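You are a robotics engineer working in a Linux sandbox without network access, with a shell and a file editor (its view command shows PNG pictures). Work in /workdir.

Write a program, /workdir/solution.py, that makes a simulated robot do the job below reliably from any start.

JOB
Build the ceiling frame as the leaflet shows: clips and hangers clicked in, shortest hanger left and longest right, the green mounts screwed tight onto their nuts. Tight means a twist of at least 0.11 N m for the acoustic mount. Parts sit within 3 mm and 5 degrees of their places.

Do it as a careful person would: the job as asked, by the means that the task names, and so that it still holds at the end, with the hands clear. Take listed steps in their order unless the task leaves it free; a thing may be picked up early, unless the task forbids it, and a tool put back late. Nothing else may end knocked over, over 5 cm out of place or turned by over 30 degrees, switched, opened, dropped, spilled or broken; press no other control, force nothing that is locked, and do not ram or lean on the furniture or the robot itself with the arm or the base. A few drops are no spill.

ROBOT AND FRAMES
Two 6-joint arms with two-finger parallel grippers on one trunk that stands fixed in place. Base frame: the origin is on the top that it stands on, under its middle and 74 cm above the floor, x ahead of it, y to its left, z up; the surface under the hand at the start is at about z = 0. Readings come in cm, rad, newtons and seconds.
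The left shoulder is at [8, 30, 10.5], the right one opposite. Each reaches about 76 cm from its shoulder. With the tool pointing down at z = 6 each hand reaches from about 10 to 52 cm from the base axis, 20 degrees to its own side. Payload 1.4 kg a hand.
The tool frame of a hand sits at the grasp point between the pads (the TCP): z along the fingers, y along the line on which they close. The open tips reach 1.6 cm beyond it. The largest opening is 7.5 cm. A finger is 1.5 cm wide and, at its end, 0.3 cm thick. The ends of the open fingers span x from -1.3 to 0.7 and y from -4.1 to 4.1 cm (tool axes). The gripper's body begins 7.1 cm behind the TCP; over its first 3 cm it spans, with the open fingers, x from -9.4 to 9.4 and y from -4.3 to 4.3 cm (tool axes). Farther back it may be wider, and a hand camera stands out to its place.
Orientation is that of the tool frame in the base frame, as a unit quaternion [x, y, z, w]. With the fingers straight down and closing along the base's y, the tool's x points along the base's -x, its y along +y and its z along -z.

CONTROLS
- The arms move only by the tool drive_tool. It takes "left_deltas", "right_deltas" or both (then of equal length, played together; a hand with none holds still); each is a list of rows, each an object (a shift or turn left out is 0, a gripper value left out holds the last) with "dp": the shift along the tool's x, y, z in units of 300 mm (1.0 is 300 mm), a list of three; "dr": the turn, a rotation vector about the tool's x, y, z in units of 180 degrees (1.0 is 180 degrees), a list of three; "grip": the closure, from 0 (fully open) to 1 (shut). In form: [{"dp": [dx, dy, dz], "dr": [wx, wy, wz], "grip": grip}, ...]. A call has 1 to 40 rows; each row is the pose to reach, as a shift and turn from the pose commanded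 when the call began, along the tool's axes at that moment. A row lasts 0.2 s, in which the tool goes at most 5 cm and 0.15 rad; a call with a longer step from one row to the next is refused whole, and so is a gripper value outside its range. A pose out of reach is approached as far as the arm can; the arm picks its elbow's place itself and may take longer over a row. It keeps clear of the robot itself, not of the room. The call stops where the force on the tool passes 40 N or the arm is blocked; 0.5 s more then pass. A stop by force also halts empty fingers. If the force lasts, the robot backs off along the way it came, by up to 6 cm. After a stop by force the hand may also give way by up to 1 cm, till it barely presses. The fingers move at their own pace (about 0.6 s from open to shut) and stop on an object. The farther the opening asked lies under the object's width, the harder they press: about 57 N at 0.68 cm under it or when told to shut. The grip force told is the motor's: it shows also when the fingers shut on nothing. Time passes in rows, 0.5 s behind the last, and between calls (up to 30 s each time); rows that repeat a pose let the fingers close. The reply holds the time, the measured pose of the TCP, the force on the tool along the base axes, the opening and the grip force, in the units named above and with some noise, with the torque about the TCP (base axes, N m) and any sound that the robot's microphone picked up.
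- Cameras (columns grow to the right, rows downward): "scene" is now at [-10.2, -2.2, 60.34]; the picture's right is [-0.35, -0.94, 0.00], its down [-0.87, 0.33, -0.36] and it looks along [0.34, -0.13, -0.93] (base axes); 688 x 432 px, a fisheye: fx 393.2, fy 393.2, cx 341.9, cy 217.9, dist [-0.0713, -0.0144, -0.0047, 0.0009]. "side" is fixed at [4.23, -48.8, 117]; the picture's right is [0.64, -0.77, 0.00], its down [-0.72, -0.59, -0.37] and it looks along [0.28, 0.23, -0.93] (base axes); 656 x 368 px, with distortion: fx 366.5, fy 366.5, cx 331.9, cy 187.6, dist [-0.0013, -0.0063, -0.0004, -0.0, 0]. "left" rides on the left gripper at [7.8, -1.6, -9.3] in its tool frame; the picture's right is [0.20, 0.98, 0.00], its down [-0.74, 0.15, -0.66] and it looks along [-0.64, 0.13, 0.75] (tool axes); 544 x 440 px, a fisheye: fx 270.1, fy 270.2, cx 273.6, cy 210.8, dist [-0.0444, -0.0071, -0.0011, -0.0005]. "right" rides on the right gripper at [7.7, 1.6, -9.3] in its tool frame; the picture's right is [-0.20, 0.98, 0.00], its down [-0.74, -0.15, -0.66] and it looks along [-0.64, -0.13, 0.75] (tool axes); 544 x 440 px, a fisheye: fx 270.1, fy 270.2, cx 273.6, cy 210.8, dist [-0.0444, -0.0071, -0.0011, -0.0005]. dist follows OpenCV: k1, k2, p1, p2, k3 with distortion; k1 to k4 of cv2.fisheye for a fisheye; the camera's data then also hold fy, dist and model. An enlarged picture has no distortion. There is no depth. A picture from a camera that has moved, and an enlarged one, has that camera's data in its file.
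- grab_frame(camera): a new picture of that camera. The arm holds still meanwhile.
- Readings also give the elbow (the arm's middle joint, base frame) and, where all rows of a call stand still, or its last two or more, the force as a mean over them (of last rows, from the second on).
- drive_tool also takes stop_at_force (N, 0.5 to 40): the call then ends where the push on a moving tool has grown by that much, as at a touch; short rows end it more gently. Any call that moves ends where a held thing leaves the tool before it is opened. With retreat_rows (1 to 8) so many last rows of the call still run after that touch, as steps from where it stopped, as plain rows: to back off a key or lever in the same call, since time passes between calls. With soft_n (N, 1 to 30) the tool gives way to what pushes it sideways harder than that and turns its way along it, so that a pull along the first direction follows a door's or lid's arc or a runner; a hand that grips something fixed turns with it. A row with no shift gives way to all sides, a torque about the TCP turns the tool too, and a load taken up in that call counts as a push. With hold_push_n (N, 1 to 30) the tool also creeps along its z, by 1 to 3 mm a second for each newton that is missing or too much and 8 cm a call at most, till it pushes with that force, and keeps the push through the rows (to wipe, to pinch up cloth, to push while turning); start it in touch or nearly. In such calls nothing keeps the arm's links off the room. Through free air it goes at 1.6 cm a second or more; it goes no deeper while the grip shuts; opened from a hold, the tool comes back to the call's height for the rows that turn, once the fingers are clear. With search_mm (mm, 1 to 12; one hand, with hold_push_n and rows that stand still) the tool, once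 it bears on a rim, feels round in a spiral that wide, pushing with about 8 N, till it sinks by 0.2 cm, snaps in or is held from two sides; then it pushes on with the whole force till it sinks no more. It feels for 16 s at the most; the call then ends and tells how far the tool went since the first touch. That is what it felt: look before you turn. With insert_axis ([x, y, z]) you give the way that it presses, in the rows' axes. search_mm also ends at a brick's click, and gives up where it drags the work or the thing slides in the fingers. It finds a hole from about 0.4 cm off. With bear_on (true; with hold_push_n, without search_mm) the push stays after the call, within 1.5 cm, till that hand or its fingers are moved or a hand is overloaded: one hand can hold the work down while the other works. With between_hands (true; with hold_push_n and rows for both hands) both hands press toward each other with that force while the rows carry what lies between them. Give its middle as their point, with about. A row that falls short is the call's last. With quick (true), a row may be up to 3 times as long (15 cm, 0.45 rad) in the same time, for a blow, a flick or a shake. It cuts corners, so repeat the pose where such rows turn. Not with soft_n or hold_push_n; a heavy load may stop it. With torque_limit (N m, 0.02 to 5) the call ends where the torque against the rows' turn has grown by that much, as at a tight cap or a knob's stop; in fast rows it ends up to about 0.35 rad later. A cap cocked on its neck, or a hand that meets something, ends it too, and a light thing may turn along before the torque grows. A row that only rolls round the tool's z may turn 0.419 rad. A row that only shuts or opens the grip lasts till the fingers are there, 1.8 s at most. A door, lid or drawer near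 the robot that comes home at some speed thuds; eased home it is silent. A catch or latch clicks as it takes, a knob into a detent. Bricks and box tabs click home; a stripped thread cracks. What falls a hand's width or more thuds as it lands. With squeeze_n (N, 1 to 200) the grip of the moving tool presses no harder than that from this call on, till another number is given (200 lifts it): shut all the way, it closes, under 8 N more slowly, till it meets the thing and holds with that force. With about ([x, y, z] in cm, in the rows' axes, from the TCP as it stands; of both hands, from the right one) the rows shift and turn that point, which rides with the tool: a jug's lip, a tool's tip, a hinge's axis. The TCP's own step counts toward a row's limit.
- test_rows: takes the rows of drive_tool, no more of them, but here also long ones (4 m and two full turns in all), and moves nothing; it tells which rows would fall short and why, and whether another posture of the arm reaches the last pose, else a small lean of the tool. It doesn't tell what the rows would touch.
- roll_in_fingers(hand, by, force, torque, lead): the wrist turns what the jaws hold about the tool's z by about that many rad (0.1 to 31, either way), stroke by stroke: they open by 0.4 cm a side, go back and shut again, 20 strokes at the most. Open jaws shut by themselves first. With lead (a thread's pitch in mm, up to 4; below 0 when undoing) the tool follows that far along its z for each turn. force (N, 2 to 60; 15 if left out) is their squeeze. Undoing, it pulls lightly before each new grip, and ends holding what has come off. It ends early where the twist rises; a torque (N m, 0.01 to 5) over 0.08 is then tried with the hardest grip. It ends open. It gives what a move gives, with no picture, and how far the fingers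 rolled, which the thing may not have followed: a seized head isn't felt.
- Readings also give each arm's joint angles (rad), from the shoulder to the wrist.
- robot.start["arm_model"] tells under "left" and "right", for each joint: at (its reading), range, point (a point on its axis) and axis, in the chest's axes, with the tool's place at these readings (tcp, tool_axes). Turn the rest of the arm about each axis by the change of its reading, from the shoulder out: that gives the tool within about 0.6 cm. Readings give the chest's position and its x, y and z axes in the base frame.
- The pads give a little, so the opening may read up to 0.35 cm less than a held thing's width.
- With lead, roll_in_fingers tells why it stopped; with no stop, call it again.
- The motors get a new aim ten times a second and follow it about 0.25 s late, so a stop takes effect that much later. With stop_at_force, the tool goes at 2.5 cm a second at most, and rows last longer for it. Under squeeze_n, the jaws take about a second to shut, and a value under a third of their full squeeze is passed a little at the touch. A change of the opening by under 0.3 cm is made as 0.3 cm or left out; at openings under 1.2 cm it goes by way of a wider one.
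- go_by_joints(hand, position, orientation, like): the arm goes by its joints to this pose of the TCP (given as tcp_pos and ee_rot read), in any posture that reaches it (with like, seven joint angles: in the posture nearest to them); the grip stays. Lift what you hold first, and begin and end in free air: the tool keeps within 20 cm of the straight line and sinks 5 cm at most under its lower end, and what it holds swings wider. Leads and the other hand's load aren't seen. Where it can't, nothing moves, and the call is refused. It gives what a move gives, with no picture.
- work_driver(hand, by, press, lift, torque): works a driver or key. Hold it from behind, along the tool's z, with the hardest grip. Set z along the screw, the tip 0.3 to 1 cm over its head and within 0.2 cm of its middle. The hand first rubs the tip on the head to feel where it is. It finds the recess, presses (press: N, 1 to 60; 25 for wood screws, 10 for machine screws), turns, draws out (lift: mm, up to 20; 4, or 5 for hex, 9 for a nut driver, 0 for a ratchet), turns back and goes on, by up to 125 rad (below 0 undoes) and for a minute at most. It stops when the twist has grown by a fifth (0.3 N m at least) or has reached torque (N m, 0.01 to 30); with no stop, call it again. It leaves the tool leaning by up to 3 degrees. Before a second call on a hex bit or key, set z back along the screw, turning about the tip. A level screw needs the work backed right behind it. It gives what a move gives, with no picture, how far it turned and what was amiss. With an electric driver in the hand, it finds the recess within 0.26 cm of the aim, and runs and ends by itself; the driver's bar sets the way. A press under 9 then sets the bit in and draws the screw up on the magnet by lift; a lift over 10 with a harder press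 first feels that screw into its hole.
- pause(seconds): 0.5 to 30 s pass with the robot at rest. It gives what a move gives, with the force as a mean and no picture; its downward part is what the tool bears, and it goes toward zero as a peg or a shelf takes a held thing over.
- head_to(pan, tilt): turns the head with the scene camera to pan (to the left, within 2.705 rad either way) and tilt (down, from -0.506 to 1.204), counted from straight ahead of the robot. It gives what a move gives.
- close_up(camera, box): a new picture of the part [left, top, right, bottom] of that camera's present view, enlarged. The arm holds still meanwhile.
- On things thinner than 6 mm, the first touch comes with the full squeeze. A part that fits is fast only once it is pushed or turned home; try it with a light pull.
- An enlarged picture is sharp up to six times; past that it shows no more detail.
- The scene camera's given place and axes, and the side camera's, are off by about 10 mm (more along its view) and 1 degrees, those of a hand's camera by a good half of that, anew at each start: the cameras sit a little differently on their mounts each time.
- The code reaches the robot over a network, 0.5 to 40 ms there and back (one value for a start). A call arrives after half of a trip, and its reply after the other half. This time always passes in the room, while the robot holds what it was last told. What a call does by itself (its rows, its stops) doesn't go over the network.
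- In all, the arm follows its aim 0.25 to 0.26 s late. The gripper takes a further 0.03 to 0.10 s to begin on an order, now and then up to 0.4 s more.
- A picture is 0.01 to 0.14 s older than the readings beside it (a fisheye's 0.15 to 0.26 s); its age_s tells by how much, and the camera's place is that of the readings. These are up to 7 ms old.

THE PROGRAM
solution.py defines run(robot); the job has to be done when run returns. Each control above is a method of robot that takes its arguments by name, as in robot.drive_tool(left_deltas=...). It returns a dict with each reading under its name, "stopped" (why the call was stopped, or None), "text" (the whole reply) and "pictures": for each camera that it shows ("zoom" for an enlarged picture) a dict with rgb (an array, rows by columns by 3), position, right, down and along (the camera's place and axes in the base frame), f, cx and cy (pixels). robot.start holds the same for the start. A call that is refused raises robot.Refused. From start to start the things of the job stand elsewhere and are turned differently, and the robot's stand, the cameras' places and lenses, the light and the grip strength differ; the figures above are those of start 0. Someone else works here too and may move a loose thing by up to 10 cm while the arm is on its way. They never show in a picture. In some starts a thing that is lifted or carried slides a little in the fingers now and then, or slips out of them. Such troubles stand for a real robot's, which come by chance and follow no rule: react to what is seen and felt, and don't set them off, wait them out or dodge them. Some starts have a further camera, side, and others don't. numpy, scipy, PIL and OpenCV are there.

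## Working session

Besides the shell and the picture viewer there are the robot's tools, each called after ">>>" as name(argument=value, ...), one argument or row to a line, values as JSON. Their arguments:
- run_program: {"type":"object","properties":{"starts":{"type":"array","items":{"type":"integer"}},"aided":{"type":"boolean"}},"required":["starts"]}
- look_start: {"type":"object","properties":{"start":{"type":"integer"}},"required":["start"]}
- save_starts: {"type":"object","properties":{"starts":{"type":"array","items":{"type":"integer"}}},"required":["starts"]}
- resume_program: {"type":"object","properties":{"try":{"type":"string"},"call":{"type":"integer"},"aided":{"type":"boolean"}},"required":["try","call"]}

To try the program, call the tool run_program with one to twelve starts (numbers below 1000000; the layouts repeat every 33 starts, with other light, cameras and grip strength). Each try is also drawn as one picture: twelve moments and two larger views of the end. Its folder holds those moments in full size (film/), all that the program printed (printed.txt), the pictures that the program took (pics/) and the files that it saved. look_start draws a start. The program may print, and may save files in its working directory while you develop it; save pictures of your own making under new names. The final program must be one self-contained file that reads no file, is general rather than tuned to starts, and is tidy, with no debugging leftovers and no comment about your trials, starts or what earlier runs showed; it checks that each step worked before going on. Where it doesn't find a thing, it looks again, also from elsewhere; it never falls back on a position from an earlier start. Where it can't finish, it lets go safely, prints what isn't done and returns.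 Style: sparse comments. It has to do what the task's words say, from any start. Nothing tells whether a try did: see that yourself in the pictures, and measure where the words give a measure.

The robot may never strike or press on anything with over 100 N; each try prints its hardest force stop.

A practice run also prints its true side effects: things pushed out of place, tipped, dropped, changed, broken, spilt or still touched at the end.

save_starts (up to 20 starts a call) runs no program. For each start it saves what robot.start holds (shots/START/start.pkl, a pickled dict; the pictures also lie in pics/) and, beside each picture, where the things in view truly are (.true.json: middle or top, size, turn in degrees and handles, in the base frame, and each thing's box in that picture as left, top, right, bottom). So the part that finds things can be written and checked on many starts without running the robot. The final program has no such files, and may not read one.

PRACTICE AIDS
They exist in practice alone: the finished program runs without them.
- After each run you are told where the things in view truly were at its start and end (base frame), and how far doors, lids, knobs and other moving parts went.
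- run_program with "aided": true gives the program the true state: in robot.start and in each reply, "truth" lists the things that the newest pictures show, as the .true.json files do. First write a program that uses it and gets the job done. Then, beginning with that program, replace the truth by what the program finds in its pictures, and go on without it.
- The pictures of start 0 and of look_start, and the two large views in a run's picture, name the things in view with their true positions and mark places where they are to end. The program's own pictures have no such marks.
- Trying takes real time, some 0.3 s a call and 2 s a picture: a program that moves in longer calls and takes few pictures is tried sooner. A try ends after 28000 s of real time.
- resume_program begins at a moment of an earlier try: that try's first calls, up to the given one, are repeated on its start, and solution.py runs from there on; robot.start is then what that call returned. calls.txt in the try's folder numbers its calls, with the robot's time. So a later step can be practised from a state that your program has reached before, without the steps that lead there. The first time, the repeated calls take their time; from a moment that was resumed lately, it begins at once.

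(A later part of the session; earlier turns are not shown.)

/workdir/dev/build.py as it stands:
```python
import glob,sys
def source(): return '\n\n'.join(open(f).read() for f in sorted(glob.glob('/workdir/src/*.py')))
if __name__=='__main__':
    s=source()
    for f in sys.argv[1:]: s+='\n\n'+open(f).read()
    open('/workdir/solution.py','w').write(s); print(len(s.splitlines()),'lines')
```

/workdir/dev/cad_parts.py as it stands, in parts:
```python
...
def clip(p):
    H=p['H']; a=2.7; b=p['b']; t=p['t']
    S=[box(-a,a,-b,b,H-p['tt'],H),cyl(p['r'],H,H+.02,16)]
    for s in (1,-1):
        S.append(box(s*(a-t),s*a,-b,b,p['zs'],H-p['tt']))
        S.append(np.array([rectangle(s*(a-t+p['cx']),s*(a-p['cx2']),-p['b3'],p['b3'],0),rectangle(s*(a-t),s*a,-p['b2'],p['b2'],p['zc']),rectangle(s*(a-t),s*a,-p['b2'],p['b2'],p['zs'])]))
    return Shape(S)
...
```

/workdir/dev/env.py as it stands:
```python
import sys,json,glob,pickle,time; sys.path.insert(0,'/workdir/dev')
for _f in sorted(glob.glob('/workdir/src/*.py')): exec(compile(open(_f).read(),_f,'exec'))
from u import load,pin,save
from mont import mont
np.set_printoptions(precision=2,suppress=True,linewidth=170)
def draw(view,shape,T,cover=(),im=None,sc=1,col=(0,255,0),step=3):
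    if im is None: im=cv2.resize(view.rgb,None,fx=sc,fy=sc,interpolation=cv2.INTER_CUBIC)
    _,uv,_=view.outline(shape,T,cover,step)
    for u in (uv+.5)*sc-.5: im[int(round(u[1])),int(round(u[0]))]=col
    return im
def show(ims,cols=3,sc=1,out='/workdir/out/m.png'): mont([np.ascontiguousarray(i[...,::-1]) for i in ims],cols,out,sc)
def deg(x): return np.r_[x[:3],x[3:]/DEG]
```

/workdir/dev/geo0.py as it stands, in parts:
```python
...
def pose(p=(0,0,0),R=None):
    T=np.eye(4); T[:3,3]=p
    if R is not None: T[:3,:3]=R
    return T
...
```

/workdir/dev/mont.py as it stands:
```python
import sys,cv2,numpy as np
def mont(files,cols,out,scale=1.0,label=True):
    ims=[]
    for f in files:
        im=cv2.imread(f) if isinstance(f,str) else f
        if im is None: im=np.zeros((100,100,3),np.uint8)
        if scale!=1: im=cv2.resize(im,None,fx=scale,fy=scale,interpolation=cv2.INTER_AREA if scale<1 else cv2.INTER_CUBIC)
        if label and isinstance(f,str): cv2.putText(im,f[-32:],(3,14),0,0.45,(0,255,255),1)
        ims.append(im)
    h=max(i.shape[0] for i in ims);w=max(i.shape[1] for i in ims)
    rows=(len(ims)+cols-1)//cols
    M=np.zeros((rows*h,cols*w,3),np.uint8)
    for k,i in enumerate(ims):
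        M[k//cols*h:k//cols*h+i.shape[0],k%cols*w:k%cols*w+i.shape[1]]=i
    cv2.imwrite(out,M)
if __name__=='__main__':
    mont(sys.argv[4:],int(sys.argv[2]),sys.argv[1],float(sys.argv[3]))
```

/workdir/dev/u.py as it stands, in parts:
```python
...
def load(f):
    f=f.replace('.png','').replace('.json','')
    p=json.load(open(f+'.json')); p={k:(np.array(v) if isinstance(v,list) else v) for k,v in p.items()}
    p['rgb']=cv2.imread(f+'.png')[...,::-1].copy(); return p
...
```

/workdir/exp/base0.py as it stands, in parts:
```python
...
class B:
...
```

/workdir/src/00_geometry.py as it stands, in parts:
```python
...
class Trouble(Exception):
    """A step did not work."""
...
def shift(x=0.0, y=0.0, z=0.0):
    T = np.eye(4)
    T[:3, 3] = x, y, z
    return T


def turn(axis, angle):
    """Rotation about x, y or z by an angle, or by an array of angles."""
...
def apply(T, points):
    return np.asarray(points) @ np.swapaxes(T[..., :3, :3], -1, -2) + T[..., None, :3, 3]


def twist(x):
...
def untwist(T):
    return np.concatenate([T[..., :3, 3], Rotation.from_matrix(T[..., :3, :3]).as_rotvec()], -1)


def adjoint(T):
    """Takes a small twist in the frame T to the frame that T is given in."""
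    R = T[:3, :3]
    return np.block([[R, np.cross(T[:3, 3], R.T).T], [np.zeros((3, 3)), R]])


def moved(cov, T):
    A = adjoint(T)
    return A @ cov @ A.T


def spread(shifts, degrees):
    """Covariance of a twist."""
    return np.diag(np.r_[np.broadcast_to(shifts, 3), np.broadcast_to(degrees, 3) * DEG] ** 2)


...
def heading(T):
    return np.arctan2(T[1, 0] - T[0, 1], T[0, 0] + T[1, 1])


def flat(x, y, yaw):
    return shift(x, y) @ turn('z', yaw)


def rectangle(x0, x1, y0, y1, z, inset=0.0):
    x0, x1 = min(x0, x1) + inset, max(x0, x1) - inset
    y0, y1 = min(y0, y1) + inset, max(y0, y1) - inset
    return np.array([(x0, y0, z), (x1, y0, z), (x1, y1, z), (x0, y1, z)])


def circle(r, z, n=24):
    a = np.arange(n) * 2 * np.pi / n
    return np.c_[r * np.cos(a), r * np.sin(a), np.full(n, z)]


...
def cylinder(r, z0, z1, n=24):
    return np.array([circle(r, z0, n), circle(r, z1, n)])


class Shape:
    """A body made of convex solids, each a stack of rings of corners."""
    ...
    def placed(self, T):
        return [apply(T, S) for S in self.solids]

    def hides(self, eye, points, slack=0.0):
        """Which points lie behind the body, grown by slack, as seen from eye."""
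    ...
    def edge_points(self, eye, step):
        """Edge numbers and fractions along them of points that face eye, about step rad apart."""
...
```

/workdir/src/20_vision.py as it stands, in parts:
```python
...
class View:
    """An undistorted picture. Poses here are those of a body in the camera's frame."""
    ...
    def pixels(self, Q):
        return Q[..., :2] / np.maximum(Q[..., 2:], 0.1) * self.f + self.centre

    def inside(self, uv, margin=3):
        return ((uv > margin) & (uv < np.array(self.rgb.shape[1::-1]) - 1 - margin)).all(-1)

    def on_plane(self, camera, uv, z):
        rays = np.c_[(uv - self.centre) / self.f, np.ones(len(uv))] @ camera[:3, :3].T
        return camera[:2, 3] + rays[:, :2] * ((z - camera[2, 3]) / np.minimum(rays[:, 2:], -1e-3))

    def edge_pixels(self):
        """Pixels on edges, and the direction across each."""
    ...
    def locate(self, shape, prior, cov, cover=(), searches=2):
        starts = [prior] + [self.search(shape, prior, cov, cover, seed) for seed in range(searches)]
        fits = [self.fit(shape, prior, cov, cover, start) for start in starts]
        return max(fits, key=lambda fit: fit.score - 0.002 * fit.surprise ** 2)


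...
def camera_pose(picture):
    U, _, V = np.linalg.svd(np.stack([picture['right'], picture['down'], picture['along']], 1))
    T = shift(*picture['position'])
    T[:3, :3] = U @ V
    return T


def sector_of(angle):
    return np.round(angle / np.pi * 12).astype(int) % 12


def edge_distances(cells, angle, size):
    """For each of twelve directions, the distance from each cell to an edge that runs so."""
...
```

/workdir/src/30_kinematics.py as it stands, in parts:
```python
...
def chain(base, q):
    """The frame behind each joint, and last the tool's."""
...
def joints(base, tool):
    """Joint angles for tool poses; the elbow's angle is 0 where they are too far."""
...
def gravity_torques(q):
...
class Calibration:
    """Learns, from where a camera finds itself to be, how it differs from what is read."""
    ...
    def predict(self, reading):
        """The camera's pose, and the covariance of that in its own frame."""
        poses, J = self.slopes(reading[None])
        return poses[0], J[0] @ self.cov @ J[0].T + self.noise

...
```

View /workdir/out/m.png

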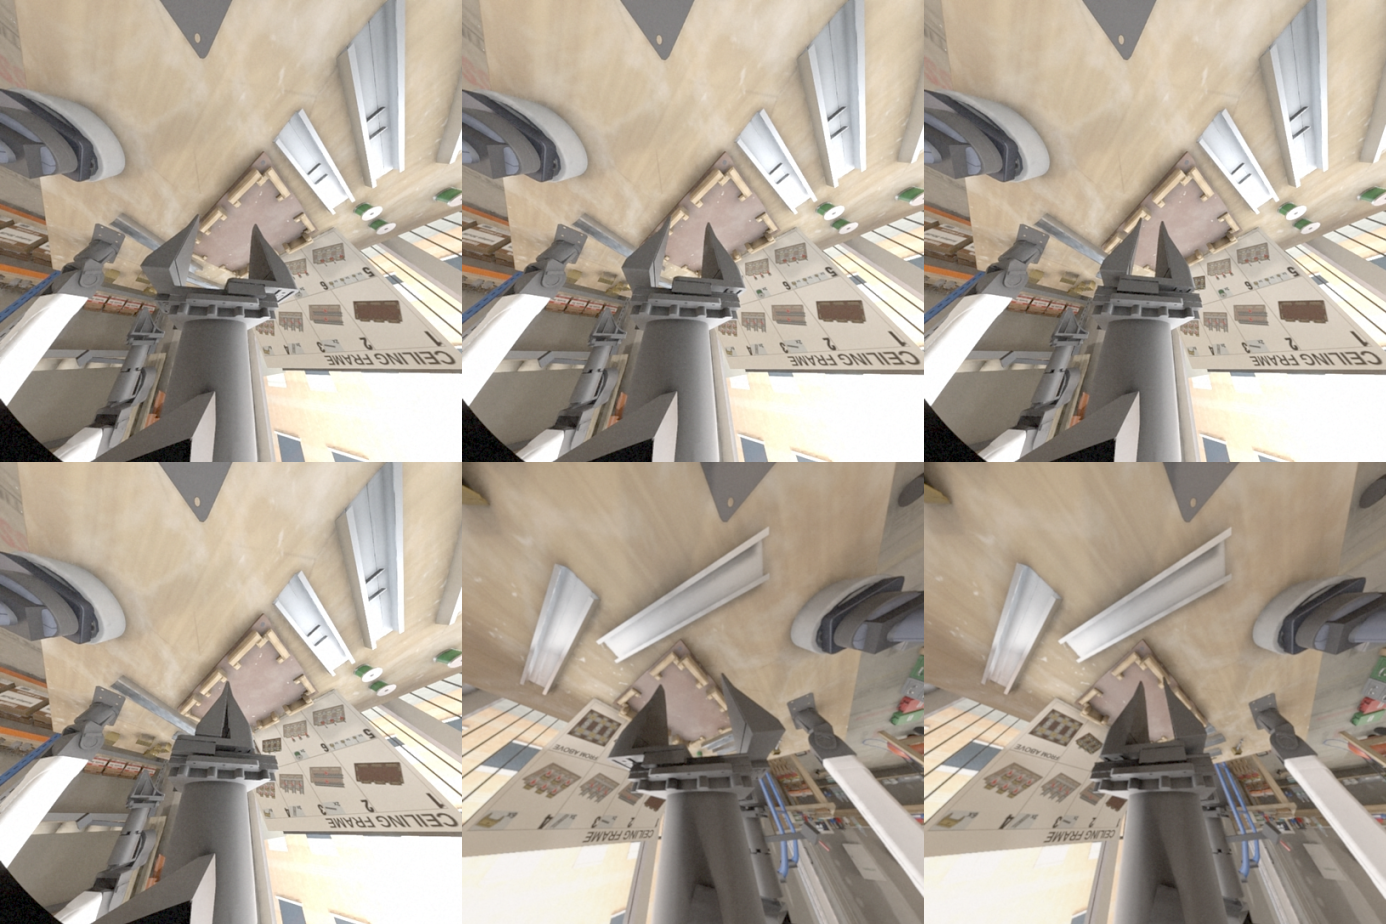

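```bash
cd /workdir; cat > src/10_models.py <<'E'
# ---------------------------------------------------------------- the things

SIDES = (1, -1)
ROWS = (10.5, 0.0, -10.5)
COLUMNS = (7.2, -7.2)
DOWN = turn('y', np.pi)


def jig_shape():
    def block(x0, x1, y0, y1, top):
        return np.array([rectangle(x0, x1, y0, y1, 1.2), rectangle(x0, x1, y0, y1, top - 0.3),
                         rectangle(x0, x1, y0, y1, top, 0.3)])

    def pocket(end, top):
        return Shape([block(end, end + 1.34, -3.71, 3.71, top)]
                     + [block(end - 1.26, end, 2.41 * s, 3.71 * s, top) for s in SIDES])

    solids = [box(-13.5, 13.5, -17, 17, 0, 1.2)]
    for s in SIDES:
        for y in ROWS:
            solids += pocket(11.56, 4.1).placed(flat(0, y, (1 - s) * np.pi / 2))
        for x in COLUMNS:
            solids += pocket(15.06, 2.3).placed(flat(x, 0, s * np.pi / 2))
        solids += [cylinder(0.37, 1.2, 1.22, 16) + [12.3 * s, 15.8 * t, 0] for t in SIDES]
    return Shape(solids)


def channel_shape(length, tabs):
    a = length / 2
    solids = [box(-a, a, -2.35, 2.35, 0, 0.08)]
    for s in SIDES:
        solids += [box(-a, a, 2.27 * s, 2.35 * s, 0.08, 1.72), box(-a, a, 1.75 * s, 2.35 * s, 1.72, 1.8)]
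        if tabs:
            solids.append(np.array([rectangle(x * s, 1.68 * s, -1.2, 1.2, z)
                                    for x, z in ((1.35, 0.08), (1.35, 0.45), (1.6, 0.75))]))
    return Shape(solids)


def clip_shape():
    solids = [box(-2.7, 2.7, -2.11, 2.11, 2.84, 3.07), cylinder(0.36, 3.07, 3.09, 16)]
    for s in SIDES:
        solids.append(box(2.45 * s, 2.7 * s, -2.11, 2.11, 1.1, 2.84))
        solids.append(np.array([rectangle(2.45 * s, 2.7 * s, -y, y, z)
                                for y, z in ((1.27, 0), (1.715, 0.42), (1.715, 1.1))]))
    return Shape(solids)


def hanger_shape(length):
    return Shape([np.array([rectangle(-1.3, 1.3, -1.7, 1.7, 0, 0.3), rectangle(-1.3, 1.3, -1.7, 1.7, 0.35)]),
                  box(-1.3, 1.3, 1.46, 1.7, 0.35, 2.87), box(-1.3, 1.3, -1.46, -1.7, 0.35, 2.87),
                  box(-1.3, 1.3, -1.7, 1.7, 2.87, 3.13), cylinder(0.575, 3.13, 3.63, 6),
                  cylinder(0.575, length - 1.5, length - 1, 6),
                  np.array([circle(0.29, 3.63), circle(0.29, length - 0.12), circle(0.2, length)])])


def mount_shape():
    return Shape([cylinder(1.58, 0, 0.3), cylinder(1.45, 0.3, 2.7), cylinder(1.9, 2.7, 3.0),
                  cylinder(0.38, 3.0, 3.02, 16)])
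E
cat > src/40_arm.py <<'E'
# ---------------------------------------------------------------- the robot

class Link:
    """Passes calls on to the robot and keeps its last readings."""

    def __init__(self, robot):
        self.robot, self.readings = robot, robot.start

    def __call__(self, name, **arguments):
        try:
            reply = getattr(self.robot, name)(**arguments)
        except self.robot.Refused as refusal:
            raise Trouble(f'{name} was refused: {refusal}')
        if 'left_tcp_pos' in reply:
            self.readings = reply
        return reply

    def picture(self, camera, u, v, half):
        reply = self('close_up', camera=camera, box=[int(x) for x in (u - half, v - half, u + half, v + half)])
        return View(reply['pictures']['zoom'])


class Arm:
    def __init__(self, link, name):
        self.link, self.name = link, name
        self.side = 1 if name == 'left' else -1
        self.base = shift(6, 30 * self.side)
        self.lens = link.readings['pictures'][name]
        self.mount = inv(self.read_tool()) @ camera_pose(self.lens)
        # base shift and tilt, joint offsets, joint sag per N m, camera shift and turn
        mean = np.r_[0, 0, 0, np.r_[0, -0.6, 0, np.zeros(6), 0, 0.05, 0, 0.5, 1.0, 0] * DEG, np.zeros(6)]
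        sigma = np.r_[1.5, 1.5, 0.6, np.r_[0.6, 0.6, 1.5, np.full(6, 2.2), 0.01, 0.06, 0.1, 0.3, 0.5, 0.5] * DEG,
                      np.full(3, 0.5), np.full(3, 0.6 * DEG)]
        self.calibration = Calibration(self.camera_model, mean, sigma, spread(0.05, 0.15))

    def read(self, what):
        return self.link.readings[f'{self.name}_{what}']

    def read_tool(self):
        T = shift(*self.read('tcp_pos'))
        T[:3, :3] = Rotation.from_quat(self.read('ee_rot')).as_matrix()
        return T

    def q(self):
        return joints(self.base, self.read_tool())

    def frames(self, q, values=None):
        """Where the links truly are at the read angles q."""
        v = self.calibration.values if values is None else values
        return chain(self.base @ twist(v[:6]), q + v[6:12] + v[12:18] * gravity_torques(q))

    def camera_model(self, values, q):
        return self.frames(q, values)[-1] @ self.mount @ twist(values[18:])

    def tool(self):
        return self.frames(self.q())[-1]

    def eye(self):
        """The camera's true pose in the tool frame."""
        return self.mount @ twist(self.calibration.values[18:])

    def solve(self, tool):
        """The read angles at which the tool truly has this pose."""
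        v = self.calibration.values
        q = joints(self.base @ twist(v[:6]), tool) - v[6:12]
        return q - v[12:18] * gravity_torques(q)

    def drive(self, poses, opening=None, **options):
        """Plays read poses as rows, counted from where the tool is read to be."""
        origin = self.read_tool()
        for first in range(0, len(poses), 40):
            steps = untwist(inv(origin) @ poses[first:first + 40])
            rows = [{'dp': (x[:3] / 30).tolist(), 'dr': (x[3:] / np.pi).tolist()} for x in steps]
            if opening is not None:
                rows[0]['grip'] = float(np.clip(1 - opening / 7.5, 0, 1))
            reply = self.link('drive_tool', **{f'{self.name}_deltas': rows}, **options)
            if reply['stopped']:
                break
            origin = poses[first:first + 40][-1]
        return reply

    def follow(self, path, step=4.0, opening=None, **options):
        """Moves through read joint angles, step cm a row at most."""
        poses = chain(self.base, between(path, 0.01))[-1]
        distance, angle = gap(poses[:-1], poses[1:])
        run = np.r_[0, np.cumsum(np.maximum(distance / step, angle / min(7.0, 2.5 * step)))]
        marks = np.linspace(0, run[-1], int(run[-1]) + 2)[1:]
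        marks = np.r_[marks[:-1], marks[-1] - 0.3 * marks[0], marks[-1]] if run[-1] > 1 else marks
        q = np.stack([np.interp(marks, run, column) for column in between(path, 0.01).T], 1)
        return self.drive(chain(self.base, q)[-1], opening, **options)

    def grip(self, opening, **options):
        return self.drive(np.array([self.read_tool()] * 2), opening, **options)


def between(path, step):
    pieces = [np.linspace(a, b, int(np.abs(b - a).max() / step) + 2)[1:] for a, b in zip(path[:-1], path[1:])]
    return np.vstack([path[0]] + pieces)
E
cat > exp/collect1.py <<'E'
def run(robot):
    import pickle
    link=Link(robot); arms=[Arm(link,n) for n in ('left','right')]; log=[]
    for a in arms:
        q=a.solve(flat(6,30*a.side,-0.6*a.side)@shift(26,0,13)@turn('y',-10*DEG)@DOWN)
        a.follow([a.q(),q])
        for w in (7.5,4.5,1.5):
            a.grip(w); link('pause',seconds=1)
            v=link.picture(a.name,272,290,110); log.append((a.name,a.read('grip_width'),inv(a.read_tool())@v.given,v.rgb,v.f,v.centre))
        r=a.follow([a.q(),np.array([-0.3*a.side,-0.8,1.9,0.6,0,0])],opening=7.5); print(a.q(),r['stopped'])
    pickle.dump(log,open('fingers.pkl','wb'))
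    c=np.array([-8,0,62.])
    for x,y in [(36,0)]+[(x,y) for y,xs in ((-62,(16,48)),(-32,(20,52)),(0,(18,54)),(32,(20,52)),(62,(16,48))) for x in xs]:
        d=np.array([x,y,0])-c
        link('head_to',pan=float(np.arctan2(d[1],d[0])),tilt=float(min(1.2,np.arctan2(-d[2],np.hypot(d[0],d[1])))))
        link.picture('scene',342,218,140 if np.linalg.norm(d)<85 else 115)
E
python3 dev/build.py exp/collect1.py
```

```text
579 lines
```

>>> run_program(
  starts=[0,2,5,11,20,31],
)

```text
start 0: the program ran to its end; ended at 41 s after 44 calls; force stops 0; side effects: none; picture: runs/009_start0/film.png
truly, at the start (base frame, cm): long channel middle [33.3, -37.6, 0.9], turned 177.0 degrees; long channel middle [24.8, -46.5, 0.9], turned -3.0 degrees; short channel middle [30.0, 5.6, 0.9], turned -5.0 degrees; short channel middle [33.1, 14.6, 0.9], turned -3.0 degrees; short channel middle [25.9, 25.4, 0.9], turned -2.0 degrees; saddle clip middle [15.7, -60.3, 1.6], turned -174.0 degrees; saddle clip middle [24.7, -71.5, 1.6], turned -103.0 degrees; saddle clip middle [30.1, -55.8, 1.6], turned -113.0 degrees; saddle clip middle [32.9, -70.3, 1.6], turned 54.0 degrees; saddle clip middle [51.2, -61.1, 1.6], turned 5.0 degrees; saddle clip middle [55.6, -70.0, 1.6], turned -142.0 degrees; short hanger middle [33.0, 35.4, 1.3], turned 150.0 degrees; medium hanger middle [51.3, 27.1, 1.3], turned 9.0 degrees; long hanger middle [20.1, 35.8, 1.0], turned 151.0 degrees; acoustic mount middle [55.7, 8.6, 1.5], turned -62.0 degrees; acoustic mount middle [48.6, 10.0, 1.5], turned -17.0 degrees
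truly, at the end (base frame, cm): long channel middle [33.3, -37.6, 0.9], turned 177.0 degrees; long channel middle [24.8, -46.5, 0.9], turned -3.0 degrees; short channel middle [30.0, 5.6, 0.9], turned -5.0 degrees; short channel middle [33.1, 14.6, 0.9], turned -3.0 degrees; short channel middle [25.9, 25.4, 0.9], turned -2.0 degrees; saddle clip middle [15.7, -60.3, 1.6], turned -174.0 degrees; saddle clip middle [24.7, -71.5, 1.6], turned -103.0 degrees; saddle clip middle [30.1, -55.8, 1.6], turned -113.0 degrees; saddle clip middle [32.9, -70.3, 1.6], turned 54.0 degrees; saddle clip middle [51.2, -61.1, 1.6], turned 5.0 degrees; saddle clip middle [55.6, -70.0, 1.6], turned -142.0 degrees; short hanger middle [33.0, 35.4, 1.3], turned 150.0 degrees; medium hanger middle [51.3, 27.1, 1.3], turned 9.0 degrees; long hanger middle [20.1, 35.8, 1.0], turned 151.0 degrees; acoustic mount middle [55.7, 8.6, 1.5], turned -62.0 degrees; acoustic mount middle [48.6, 10.0, 1.5], turned -17.0 degrees
[-3.02957712e-01 -7.94788566e-01  1.89660649e+00  6.02086576e-01
 -1.29893934e-03 -3.61605268e-04] None
[ 2.95783814e-01 -8.00184236e-01  1.89368364e+00  6.13197301e-01
 -5.83841965e-03 -1.82741694e-04] None

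start 2: the program ran to its end; ended at 41 s after 44 calls; force stops 0; side effects: none; picture: runs/009_start2/film.png
truly, at the start (base frame, cm): long channel middle [28.2, -24.1, 0.9], turned 9.0 degrees; long channel middle [29.7, -34.3, 0.9], turned -2.0 degrees; short channel middle [14.1, -6.1, 0.9], turned 82.0 degrees; short channel middle [22.3, 21.0, 0.9], turned 12.0 degrees; short channel middle [36.6, 36.2, 0.9], turned -4.0 degrees; saddle clip middle [16.6, -49.6, 1.6], turned -125.0 degrees; saddle clip middle [22.9, -58.5, 1.6], turned -149.0 degrees; saddle clip middle [34.9, -50.6, 1.6], turned 21.0 degrees; saddle clip middle [25.0, -50.0, 1.6], turned -116.0 degrees; saddle clip middle [51.0, -37.6, 1.6], turned -80.0 degrees; saddle clip middle [53.4, -47.1, 1.6], turned 157.0 degrees; short hanger middle [38.0, 47.2, 1.3], turned -28.0 degrees; medium hanger middle [27.9, 50.5, 1.3], turned -110.0 degrees; long hanger middle [18.1, 45.4, 1.0], turned -52.0 degrees; acoustic mount middle [44.0, 20.5, 1.5], turned 54.0 degrees; acoustic mount middle [46.3, 28.3, 1.5], turned -105.0 degrees
truly, at the end (base frame, cm): long channel middle [28.2, -24.1, 0.9], turned 9.0 degrees; long channel middle [29.7, -34.3, 0.9], turned -2.0 degrees; short channel middle [14.1, -6.1, 0.9], turned 82.0 degrees; short channel middle [22.3, 21.0, 0.9], turned 12.0 degrees; short channel middle [36.6, 36.2, 0.9], turned -4.0 degrees; saddle clip middle [16.6, -49.6, 1.6], turned -125.0 degrees; saddle clip middle [22.9, -58.5, 1.6], turned -149.0 degrees; saddle clip middle [34.9, -50.6, 1.6], turned 21.0 degrees; saddle clip middle [25.0, -50.0, 1.6], turned -116.0 degrees; saddle clip middle [51.0, -37.6, 1.6], turned -80.0 degrees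; saddle clip middle [53.4, -47.1, 1.6], turned 157.0 degrees; short hanger middle [38.0, 47.2, 1.3], turned -28.0 degrees; medium hanger middle [27.9, 50.5, 1.3], turned -110.0 degrees; long hanger middle [18.1, 45.4, 1.0], turned -52.0 degrees; acoustic mount middle [44.0, 20.5, 1.5], turned 54.0 degrees; acoustic mount middle [46.3, 28.3, 1.5], turned -105.0 degrees
[-0.30473199 -0.8000628   1.89785793  0.6022764  -0.00403084 -0.00722964] None
[ 2.91074055e-01 -7.95332658e-01  1.88788428e+00  6.09551283e-01
 -1.92357753e-02  8.17715252e-04] None

start 5: the program ran to its end; ended at 42 s after 44 calls; force stops 0; side effects: none; picture: runs/009_start5/film.png
truly, at the start (base frame, cm): long channel middle [33.5, 0.8, 0.9], turned -176.0 degrees; long channel middle [36.5, -8.5, 0.9], turned 1.0 degrees; short channel middle [23.3, 44.8, 0.9], turned 6.0 degrees; short channel middle [20.1, 54.9, 0.9], turned -3.0 degrees; short channel middle [33.0, 62.5, 0.9], turned -1.0 degrees; saddle clip middle [13.4, -4.8, 1.6], turned -55.0 degrees; saddle clip middle [28.4, -32.3, 1.6], turned -46.0 degrees; saddle clip middle [31.4, -20.9, 1.6], turned -72.0 degrees; saddle clip middle [37.3, -33.9, 1.6], turned 174.0 degrees; saddle clip middle [49.5, -19.2, 1.6], turned 165.0 degrees; saddle clip middle [51.9, -28.7, 1.6], turned 179.0 degrees; short hanger middle [41.1, 75.4, 1.3], turned 67.0 degrees; medium hanger middle [52.0, 72.7, 1.3], turned 24.0 degrees; long hanger middle [23.0, 74.5, 1.0], turned 82.0 degrees; acoustic mount middle [41.3, 48.1, 1.5], turned 75.0 degrees; acoustic mount middle [61.7, 49.4, 1.5], turned 104.0 degrees
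truly, at the end (base frame, cm): long channel middle [33.5, 0.8, 0.9], turned -176.0 degrees; long channel middle [36.5, -8.5, 0.9], turned 1.0 degrees; short channel middle [23.3, 44.8, 0.9], turned 6.0 degrees; short channel middle [20.1, 54.9, 0.9], turned -3.0 degrees; short channel middle [33.0, 62.5, 0.9], turned -1.0 degrees; saddle clip middle [13.4, -4.8, 1.6], turned -55.0 degrees; saddle clip middle [28.4, -32.3, 1.6], turned -46.0 degrees; saddle clip middle [31.4, -20.9, 1.6], turned -72.0 degrees; saddle clip middle [37.3, -33.9, 1.6], turned 174.0 degrees; saddle clip middle [49.5, -19.2, 1.6], turned 165.0 degrees; saddle clip middle [51.9, -28.7, 1.6], turned 179.0 degrees; short hanger middle [41.1, 75.4, 1.3], turned 67.0 degrees; medium hanger middle [52.0, 72.7, 1.3], turned 24.0 degrees; long hanger middle [23.0, 74.5, 1.0], turned 82.0 degrees; acoustic mount middle [41.3, 48.1, 1.5], turned 75.0 degrees; acoustic mount middle [61.7, 49.4, 1.5], turned 104.0 degrees
[-3.07344894e-01 -7.91958070e-01  1.89090144e+00  6.08747170e-01
  3.83475108e-04 -3.99454934e-03] None
[ 0.32621339 -0.79678136  1.89226375  0.60563445  0.02159571  0.00277371] None

start 11: the program ran to its end; ended at 40 s after 44 calls; force stops 0; side effects: none; picture: runs/009_start11/film.png
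truly, at the start (base frame, cm): long channel middle [27.4, -24.9, 0.9], turned -6.0 degrees; long channel middle [35.5, -35.9, 0.9], turned 2.0 degrees; short channel middle [34.3, 21.2, 0.9], turned 9.0 degrees; short channel middle [29.7, 29.8, 0.9], turned 2.0 degrees; short channel middle [28.6, 37.1, 0.9], turned 0.0 degrees; saddle clip middle [14.4, -45.7, 1.6], turned -60.0 degrees; saddle clip middle [4.9, -48.1, 1.6], turned 102.0 degrees; saddle clip middle [32.1, -45.5, 1.6], turned -31.0 degrees; saddle clip middle [29.0, -54.7, 1.6], turned -84.0 degrees; saddle clip middle [42.0, -44.6, 1.6], turned 87.0 degrees; saddle clip middle [37.3, -55.7, 1.6], turned -22.0 degrees; short hanger middle [30.4, 48.4, 1.3], turned 153.0 degrees; medium hanger middle [41.0, 46.5, 1.3], turned -171.0 degrees; long hanger middle [14.4, 47.1, 1.0], turned 21.0 degrees; acoustic mount middle [49.7, 23.9, 1.5], turned 87.0 degrees; acoustic mount middle [59.4, 29.3, 1.5], turned -120.0 degrees
truly, at the end (base frame, cm): long channel middle [27.4, -24.9, 0.9], turned -6.0 degrees; long channel middle [35.5, -35.9, 0.9], turned 2.0 degrees; short channel middle [34.3, 21.2, 0.9], turned 9.0 degrees; short channel middle [29.7, 29.8, 0.9], turned 2.0 degrees; short channel middle [28.6, 37.1, 0.9], turned 0.0 degrees; saddle clip middle [14.4, -45.7, 1.6], turned -60.0 degrees; saddle clip middle [4.9, -48.1, 1.6], turned 102.0 degrees; saddle clip middle [32.1, -45.5, 1.6], turned -31.0 degrees; saddle clip middle [29.0, -54.7, 1.6], turned -84.0 degrees; saddle clip middle [42.0, -44.6, 1.6], turned 87.0 degrees; saddle clip middle [37.3, -55.7, 1.6], turned -22.0 degrees; short hanger middle [30.4, 48.4, 1.3], turned 153.0 degrees; medium hanger middle [41.0,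 46.5, 1.3], turned -171.0 degrees; long hanger middle [14.4, 47.1, 1.0], turned 21.0 degrees; acoustic mount middle [49.7, 23.9, 1.5], turned 87.0 degrees; acoustic mount middle [59.4, 29.3, 1.5], turned -120.0 degrees
[-0.30861824 -0.80489763  1.90351948  0.60143323 -0.00734685  0.00232497] None
[ 3.19696459e-01 -8.09137217e-01  1.89704265e+00  6.10833816e-01
  1.53447295e-02 -1.32703105e-03] None

start 20: the program ran to its end; ended at 41 s after 44 calls; force stops 0; side effects: none; picture: runs/009_start20/film.png
truly, at the start (base frame, cm): long channel middle [34.1, -48.3, 0.9], turned 1.0 degrees; long channel middle [47.0, -58.8, 0.9], turned 0.0 degrees; short channel middle [30.6, -3.7, 0.9], turned -5.0 degrees; short channel middle [33.4, 5.2, 0.9], turned -3.0 degrees; short channel middle [33.0, 12.5, 0.9], turned -1.0 degrees; saddle clip middle [14.3, -64.1, 1.6], turned -9.0 degrees; saddle clip middle [19.0, -76.2, 1.6], turned -6.0 degrees; saddle clip middle [22.8, -68.5, 1.6], turned -145.0 degrees; saddle clip middle [36.9, -75.9, 1.6], turned 160.0 degrees; saddle clip middle [39.4, -67.2, 1.6], turned -114.0 degrees; saddle clip middle [54.0, -77.4, 1.6], turned -96.0 degrees; short hanger middle [31.5, 22.6, 1.3], turned -85.0 degrees; medium hanger middle [43.5, 20.7, 1.3], turned -126.0 degrees; long hanger middle [12.5, 11.5, 1.0], turned -85.0 degrees; acoustic mount middle [52.4, -1.8, 1.5], turned -94.0 degrees; acoustic mount middle [52.3, 15.5, 1.5], turned -25.0 degrees
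truly, at the end (base frame, cm): long channel middle [34.1, -48.3, 0.9], turned 1.0 degrees; long channel middle [47.0, -58.8, 0.9], turned 0.0 degrees; short channel middle [30.6, -3.7, 0.9], turned -5.0 degrees; short channel middle [33.4, 5.2, 0.9], turned -3.0 degrees; short channel middle [33.0, 12.5, 0.9], turned -1.0 degrees; saddle clip middle [14.3, -64.1, 1.6], turned -9.0 degrees; saddle clip middle [19.0, -76.2, 1.6], turned -6.0 degrees; saddle clip middle [22.8, -68.5, 1.6], turned -145.0 degrees; saddle clip middle [36.9, -75.9, 1.6], turned 160.0 degrees; saddle clip middle [39.4, -67.2, 1.6], turned -114.0 degrees; saddle clip middle [54.0, -77.4, 1.6], turned -96.0 degrees; short hanger middle [31.5, 22.6, 1.3], turned -85.0 degrees; medium hanger middle [43.5, 20.7, 1.3], turned -126.0 degrees; long hanger middle [12.5, 11.5, 1.0], turned -85.0 degrees; acoustic mount middle [52.4, -1.8, 1.5], turned -94.0 degrees; acoustic mount middle [52.3, 15.5, 1.5], turned -25.0 degrees
[-3.11252016e-01 -8.08951977e-01  1.89255411e+00  6.17686977e-01
 -5.45750204e-03  6.54912793e-04] None
[ 3.11454702e-01 -7.96743845e-01  1.89208603e+00  6.10223990e-01
  5.39970772e-03  2.52244033e-05] None

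start 31: the program ran to its end; ended at 41 s after 44 calls; force stops 0; side effects: none; picture: runs/009_start31/film.png
truly, at the start (base frame, cm): long channel middle [23.6, 0.1, 0.9], turned -176.0 degrees; long channel middle [38.2, -9.0, 0.9], turned 0.0 degrees; short channel middle [29.3, 45.8, 0.9], turned 0.0 degrees; short channel middle [26.6, 53.4, 0.9], turned -179.0 degrees; short channel middle [27.6, 70.2, 0.9], turned 89.0 degrees; saddle clip middle [14.5, -15.2, 1.6], turned -76.0 degrees; saddle clip middle [19.5, -23.7, 1.6], turned -105.0 degrees; saddle clip middle [41.2, -21.2, 1.6], turned -114.0 degrees; saddle clip middle [29.4, -28.1, 1.6], turned 27.0 degrees; saddle clip middle [58.5, -18.6, 1.6], turned 132.0 degrees; saddle clip middle [54.3, -27.4, 1.6], turned 16.0 degrees; short hanger middle [35.3, 76.5, 1.3], turned 59.0 degrees; medium hanger middle [42.7, 69.7, 1.3], turned -70.0 degrees; long hanger middle [14.3, 73.9, 1.0], turned -122.0 degrees; acoustic mount middle [49.9, 54.4, 1.5], turned 142.0 degrees; acoustic mount middle [46.8, 46.4, 1.5], turned -167.0 degrees
truly, at the end (base frame, cm): long channel middle [23.6, 0.1, 0.9], turned -176.0 degrees; long channel middle [38.2, -9.0, 0.9], turned 0.0 degrees; short channel middle [29.3, 45.8, 0.9], turned 0.0 degrees; short channel middle [26.6, 53.4, 0.9], turned -179.0 degrees; short channel middle [27.6, 70.2, 0.9], turned 89.0 degrees; saddle clip middle [14.5, -15.2, 1.6], turned -76.0 degrees; saddle clip middle [19.5, -23.7, 1.6], turned -105.0 degrees; saddle clip middle [41.2, -21.2, 1.6], turned -114.0 degrees; saddle clip middle [29.4, -28.1, 1.6], turned 27.0 degrees; saddle clip middle [58.5, -18.6, 1.6], turned 132.0 degrees;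 saddle clip middle [54.3, -27.4, 1.6], turned 16.0 degrees; short hanger middle [35.3, 76.5, 1.3], turned 59.0 degrees; medium hanger middle [42.7, 69.7, 1.3], turned -70.0 degrees; long hanger middle [14.3, 73.9, 1.0], turned -122.0 degrees; acoustic mount middle [49.9, 54.4, 1.5], turned 142.0 degrees; acoustic mount middle [46.8, 46.4, 1.5], turned -167.0 degrees
[-0.29758441 -0.79530302  1.90183883  0.60055927  0.00665301  0.00291997] None
[ 3.09305216e-01 -7.97372300e-01  1.89571957e+00  6.05957660e-01
  4.98675631e-03 -1.76907155e-03] None
```

```bash
cd /workdir; python3 - <<'E'
exec(open('dev/env.py').read())
ims=[]
for s in (0,20):
    L=pickle.load(open(f'runs/009_start{s}/fingers.pkl','rb'))
    for n,w,X,rgb,f,c in L: print(n,w,X[:3,3],f,c)
    ims+=[np.clip((L[i][3]/255.)**.6*255,0,255).astype('u1') for i in ((0,1,2) if s==0 else (3,4,5))]
show(ims,3,.85)
E
```

```text
left 7.5 [ 7.79 -1.58 -9.38] 485.2 [276.7  67. ]
left 4.49 [ 7.81 -1.6  -9.4 ] 485.2 [276.7  67. ]
left 1.5 [ 7.77 -1.61 -9.38] 485.2 [276.7  67. ]
right 7.5 [ 7.82  1.65 -9.32] 485.2 [276.7  67. ]
right 4.49 [ 7.79  1.67 -9.33] 485.2 [276.7  67. ]
right 1.5 [ 7.82  1.67 -9.34] 485.2 [276.7  67. ]
left 7.5 [ 7.77 -1.63 -9.39] 485.2 [276.7  67. ]
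left 4.5 [ 7.75 -1.61 -9.39] 485.2 [276.7  67. ]
left 1.5 [ 7.79 -1.62 -9.38] 485.2 [276.7  67. ]
right 7.5 [ 7.83  1.59 -9.34] 485.2 [276.7  67. ]
right 4.5 [ 7.83  1.57 -9.33] 485.2 [276.7  67. ]
right 1.5 [ 7.84  1.58 -9.33] 485.2 [276.7  67. ]
```

View /workdir/out/m.png

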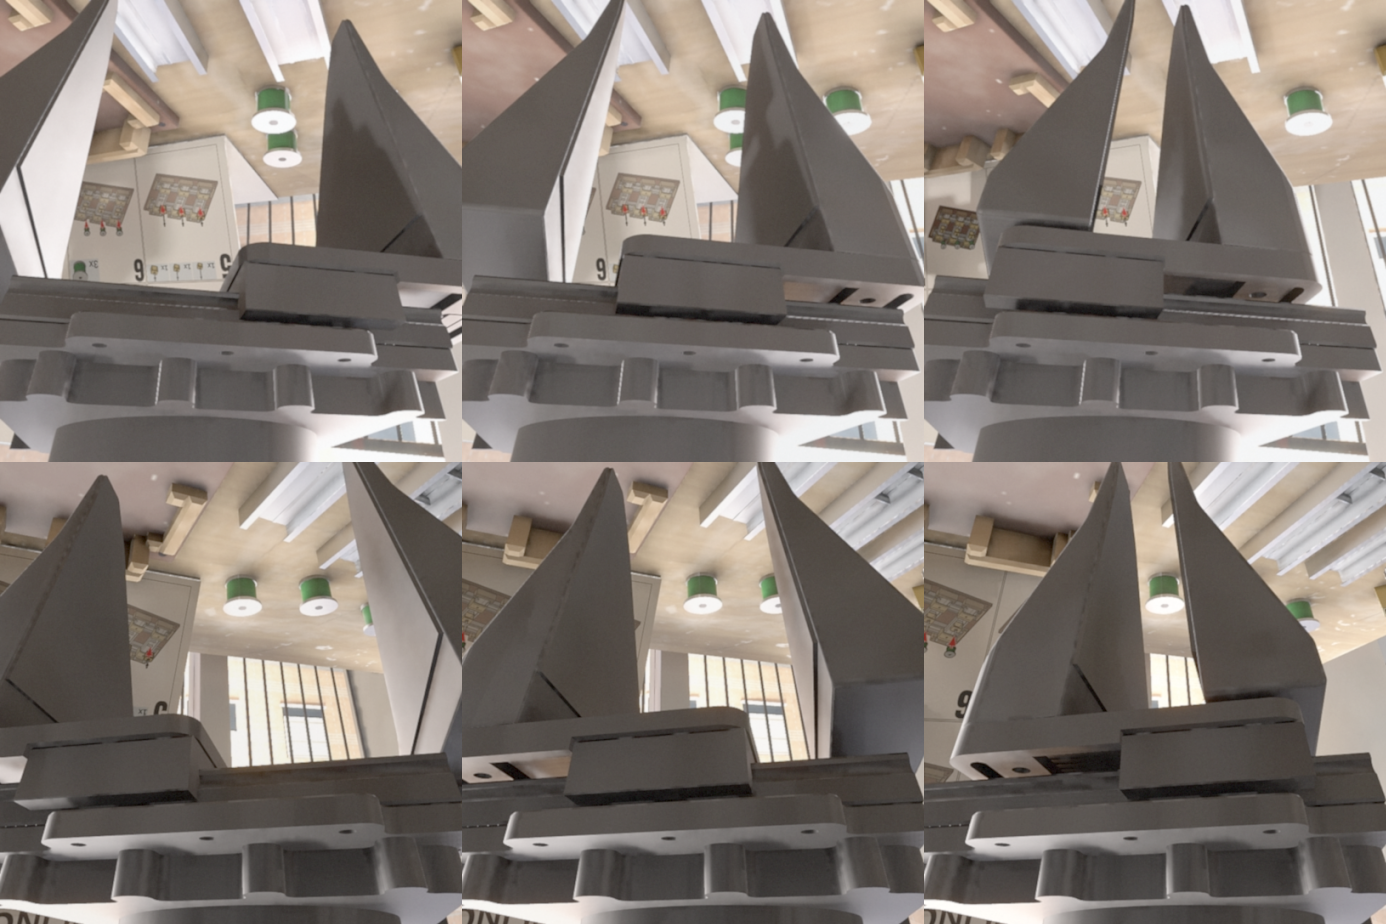

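```bash
cd /workdir; cat >> src/10_models.py <<'E'


class Kind:
    """A sort of part: its shape, how it may rest on the table, and its turns that look alike."""

    def __init__(self, name, count, shape, rests, symmetry):
        self.name, self.count, self.shape, self.rests = name, count, shape, rests
        self.alike = turn('z', np.arange(symmetry) * 2 * np.pi / symmetry)
        self.round = symmetry > 2

    def rest(self, tilt):
        """The pose in which the part, turned so, lies on the table with its middle over the origin."""
        corners = apply(tilt, self.shape.starts)
        middle = apply(tilt, [self.shape.middle])[0]
        return shift(-middle[0], -middle[1], -corners[:, 2].min()) @ tilt


UPRIGHT, LYING = np.eye(4), turn('y', 90 * DEG)
LONG = Kind('long channel', 2, channel_shape(30, False), [UPRIGHT], 2)
SHORT = Kind('short channel', 3, channel_shape(23, True), [UPRIGHT], 2)
CLIP = Kind('clip', 6, clip_shape(), [UPRIGHT], 2)
HANGERS = [Kind(f'{name} hanger', 1, hanger_shape(length), [turn('y', angle * DEG), UPRIGHT], 2)
           for name, length, angle in (('short', 7.5, 90), ('medium', 9.5, 90), ('long', 11.5, 96))]
MOUNT = Kind('mount', 3, mount_shape(), [UPRIGHT], 24)
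KINDS = [LONG, SHORT, CLIP, *HANGERS, MOUNT]
JIG = jig_shape()
E
cat >> src/20_vision.py <<'E'


class Scan:
    """Slides the outlines of bodies, as seen from above, over a picture of the table."""
    CELL = 0.25

    def __init__(self, view, camera, area):
        self.view, self.camera = view, camera
        self.corner = np.array(area[::2], float)
        self.size = ((np.array(area[1::2]) - self.corner) / self.CELL).astype(int)
        self.levels = {}

    def level(self, z):
        if z not in self.levels:
            uv, angle = self.view.edge_pixels()
            at = self.view.on_plane(self.camera, uv, z)
            along = self.view.on_plane(self.camera, uv + np.c_[-np.sin(angle), np.cos(angle)], z) - at
            cells = np.round((at - self.corner) / self.CELL).astype(int)
            keep = ((cells >= 0) & (cells < self.size)).all(1)
            far = edge_distances(cells[keep], np.arctan2(along[keep, 1], along[keep, 0]), self.size)
            near = np.exp(-0.5 * (far * self.CELL / 0.3) ** 2)
            self.levels[z] = near * (1 - 0.5 * np.roll(near, 6, 0))
        return self.levels[z]

    def best(self, shape, yaws, count):
        """The likeliest poses on the table of a shape that stands over the origin."""
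        eye = np.array([0, 0, 300.0])
        edge, fraction = shape.edge_points(eye, shape.radius / 8 / 300)
        points, along = shape.at(edge, fraction), (shape.ends - shape.starts)[edge]
        keep = ~shape.hides(eye, points) & (np.abs(along[:, 2]) < 0.3 * np.linalg.norm(along, axis=1))
        some = np.random.default_rng(0).permutation(np.flatnonzero(keep))[:90]
        points, direction = points[some], np.arctan2(along[some, 1], along[some, 0])
        layers = [self.level(round(z / 0.3) * 0.3) for z in points[:, 2]]
        best, best_yaw = np.zeros(self.size, 'f4'), np.zeros(self.size, 'f4')
        for yaw in yaws:
            total = np.zeros(self.size, 'f4')
            cells = np.round(apply(turn('z', yaw), points)[:, :2] / self.CELL).astype(int)
            for (i, j), layer, sector in zip(cells, layers, sector_of(direction + yaw)):
                total[max(-i, 0):-i if i > 0 else None, max(-j, 0):-j if j > 0 else None] += layer[
                    sector, max(i, 0):i if i < 0 else None, max(j, 0):j if j < 0 else None]
            best_yaw[total > best] = yaw
            best = np.maximum(best, total)
        peaks = np.argwhere((best >= cv2.dilate(best, np.ones((11, 11)))) & (best > 0.25 * len(points)))
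        peaks = sorted(map(tuple, peaks), key=lambda cell: -best[cell])[:count]
        return [flat(*(self.corner + np.array(cell) * self.CELL), best_yaw[cell]) for cell in peaks]
E
cat > dev/t_survey.py <<'E'
exec(open('dev/env.py').read())
def truth(s):
    return json.load(open(f'shots/{s%33}/pics/000_scene.true.json'))['things']
def sight(cal,view,reading,shape,pose,pcov,searches=1,cover=()):
    camera,ccov=cal.predict(reading); prior=inv(camera)@pose; ccov=moved(ccov,inv(prior)); cov=pcov+ccov
    fit=view.locate(shape,prior,cov,cover,searches)
    x=untwist(inv(prior)@fit.pose); fit.raw=camera@fit.pose; fit.world=fit.raw@twist(-ccov@np.linalg.solve(cov,x)); return fit
def learn(cal,reading,fit,pose,pcov):
    A=adjoint(inv(fit.pose)); cal.add(reading,pose@inv(fit.pose),A.T@np.linalg.solve(np.eye(6)+fit.information@pcov,fit.information)@A)
for d in sys.argv[1:]:
    s=int(d.split('start')[1]); t0=time.time()
    views=[View(load(f)) for f in sorted(glob.glob(d+'/pics/*zoom.png'))[6:]]
    cal=Calibration(lambda v,g: twist(v[6:])@g@twist(v[:6]),np.zeros(12),np.r_[1,1,1.5,np.ones(3)*DEG,.3,.3,.3,np.ones(3)*.2*DEG],spread(.05,.05))
    best=None
    for v in views[3:9]:
        for P in Scan(v,v.given,(5,65,-55,55)).best(JIG,np.arange(-12,13,2)*DEG,1):
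            f=sight(cal,v,v.given,JIG,P,spread((2,2,.01),(.01,.01,3)),2)
            if best is None or f.score*f.count>best[0].score*best[0].count: best=(f,v)
    f,v=best; B=flat(*f.world[:2,3],heading(f.world)); learn(cal,v.given,f,B,spread(.01,.01))
    for v in views:
        f=sight(cal,v,v.given,JIG,B,spread(.01,.01))
        if f.score>.35 and f.count>200: learn(cal,v.given,f,B,spread(.01,.01))
    print(s,'jig',B[:2,3],heading(B)/DEG,best[0].score,len(cal.poses),time.time()-t0)
    C=[]
    for iv,v in enumerate(views):
        cam=cal.predict(v.given)[0]; c=v.on_plane(cam,np.array([[0,0],[688,0],[0,688],[688,688]]),0)
        area=(max(c[:,0].min(),-8),min(c[:,0].max(),80),max(c[:,1].min(),-92),min(c[:,1].max(),92)); sc=Scan(v,cam,area)
        for k in KINDS:
            rest=k.rest(k.rests[0]); sh=Shape(k.shape.placed(rest))
            yaws=[0] if k.round else np.arange(0,2*np.pi if k in HANGERS else np.pi,0.4/sh.radius)
            for P in sc.best(sh,yaws,k.count+3):
                l=(inv(B)@P)[:2,3]
                if abs(l[1])<18 and l[0]>-14: continue
                if not v.inside(v.pixels(apply(inv(cam)@P,sh.starts))).all(): continue
                f=sight(cal,v,v.given,sh,P,spread((.3,.3,.05),(.5,.5,.5/sh.radius/DEG)),0)
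                C.append((f.score,k,f.world,iv,f.count,sh))
    C.sort(key=lambda c:-c[0]); acc=[]
    T=truth(s)
    for c in C:
        p=c[2][:2,3]
        same=[a for a in acc if (lambda l:(np.abs(l)<a[5].high[:2]+1).all())((inv(a[2])@c[2])[:2,3])]
        if same: same[0][6].append((c[1].name[:8],round(c[0],2))) if c[1]!=same[0][1] and c[1].name[:8] not in [x[0] for x in same[0][6]] else 0; continue
        acc.append(c+([],))
    for c in acc[:21]:
        t=min(T,key=lambda t:np.linalg.norm(t['centre'][:2]-c[2][:2,3])); e=c[2][:2,3]-t['centre'][:2]
        print('  %.2f %-14s'%(c[0],c[1].name),c[2][:2,3],'OK ' if np.linalg.norm(e)<4 and c[1].name in t['name'] else '-- ',e if np.linalg.norm(e)<4 else '',[(a,float(b)) for a,b in c[6][:2]])
    print(time.time()-t0)
E
python3 dev/t_survey.py runs/009_start0 runs/009_start31;  python3 dev/mont.py out/m.png 4 0.45 $(ls runs/009_start31/pics/*zoom.png | tail -11)
```

```text
0 jig [ 37.44 -16.03] 0.18158355993922937 0.6244133035337827 6 3.79962420463562
  0.74 short channel  [31.48  6.67] OK  [1.48 1.07] [('long cha', 0.6), ('mount', 0.29)]
  0.70 short channel  [27.04 26.35] OK  [1.14 0.95] [('long cha', 0.56), ('clip', 0.3)]
  0.65 short channel  [34.31 15.62] OK  [1.21 1.02] [('long cha', 0.48), ('clip', 0.31)]
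  0.62 mount          [56.94  9.71] OK  [1.24 1.11] []
  0.62 short hanger   [34.14 36.26] OK  [1.14 0.86] [('medium h', 0.49), ('long han', 0.4)]
  0.61 mount          [53.17 19.99] --   []
  0.61 short channel  [ 31.34 -36.53] --  [-1.96  1.07] [('long cha', 0.57), ('long han', 0.24)]
  0.58 mount          [49.88 11.07] OK  [1.28 1.07] []
  0.58 medium hanger  [52.33 28.07] OK  [1.03 0.97] [('short ha', 0.53), ('long han', 0.5)]
  0.51 long channel   [ 26.39 -44.99] OK  [1.59 1.51] [('short ch', 0.48), ('clip', 0.21)]
  0.48 medium hanger  [21.86 36.05] --  [1.76 0.25] [('long han', 0.46), ('short ha', 0.45)]
  0.44 clip           [20.25 56.15] --   []
  0.42 short channel  [31.74 10.62] --   [('long cha', 0.29)]
  0.39 clip           [31.58 46.01] --   []
  0.38 short hanger   [ 58.16 -34.16] --   [('clip', 0.37), ('mount', 0.24)]
  0.33 short channel  [66.35 81.98] --   [('long cha', 0.32)]
  0.33 long channel   [  6.29 -85.47] --   [('short ch', 0.32), ('short ha', 0.17)]
  0.33 clip           [33.65 50.03] --   [('mount', 0.12)]
  0.32 clip           [14.99 46.57] --   [('long han', 0.22), ('short ha', 0.17)]
  0.31 medium hanger  [19.31 50.28] --   [('short ha', 0.3), ('clip', 0.25)]
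  0.31 clip           [23.1 46.1] --   [('long han', 0.27), ('medium h', 0.22)]
21.050870895385742
31 jig [35.55 22.93] -0.07639543295799033 0.6341567894656226 7 3.8991987705230713
  0.83 long channel   [23.17  0.13] OK  [-0.43  0.03] [('short ch', 0.7)]
  0.68 mount          [46.21 46.27] OK  [-0.59 -0.13] []
  0.64 clip           [ 40.9  -21.09] OK  [-0.3   0.11] [('mount', 0.18), ('long han', 0.16)]
  0.60 clip           [ 58.26 -18.84] OK  [-0.24 -0.24] [('short ha', 0.31)]
  0.56 clip           [ 14.1  -15.23] OK  [-0.4  -0.03] [('short ha', 0.26)]
  0.56 short channel  [39.17 -9.73] --  [ 0.97 -0.73] [('long cha', 0.55)]
  0.55 short channel  [28.85 45.78] OK  [-0.45 -0.02] [('long cha', 0.45), ('clip', 0.34)]
  0.54 clip           [ 29.   -28.03] OK  [-0.4   0.07] [('medium h', 0.21), ('short ha', 0.17)]
  0.53 clip           [ 19.11 -23.71] OK  [-0.39 -0.01] []
  0.49 short hanger   [14.94 75.56] --  [0.64 1.66] [('long han', 0.49), ('mount', 0.3)]
  0.47 clip           [ 54.01 -27.54] OK  [-0.29 -0.14] [('medium h', 0.21), ('long han', 0.14)]
  0.46 clip           [ 16.48 -81.3 ] --   [('long han', 0.3), ('medium h', 0.29)]
  0.40 clip           [  2.66 -78.85] --   []
  0.39 short channel  [26.08 51.74] OK  [-0.52 -1.66] [('long cha', 0.33), ('mount', 0.28)]
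  0.36 short channel  [38.05 41.72] --   []
  0.32 clip           [70.72  2.43] --   []
  0.31 clip           [25.95 76.1 ] --   [('medium h', 0.23), ('short ha', 0.17)]
  0.30 short channel  [ 35.05 -81.92] --   [('clip', 0.16), ('long cha', 0.14)]
  0.30 short channel  [ 29.35 -81.34] --   [('clip', 0.28), ('short ha', 0.21)]
  0.30 clip           [ 17.73 -39.98] --   [('mount', 0.2), ('short ch', 0.13)]
  0.30 short channel  [ 19.79 -75.98] --   [('medium h', 0.19), ('short ha', 0.17)]
21.111768007278442
```

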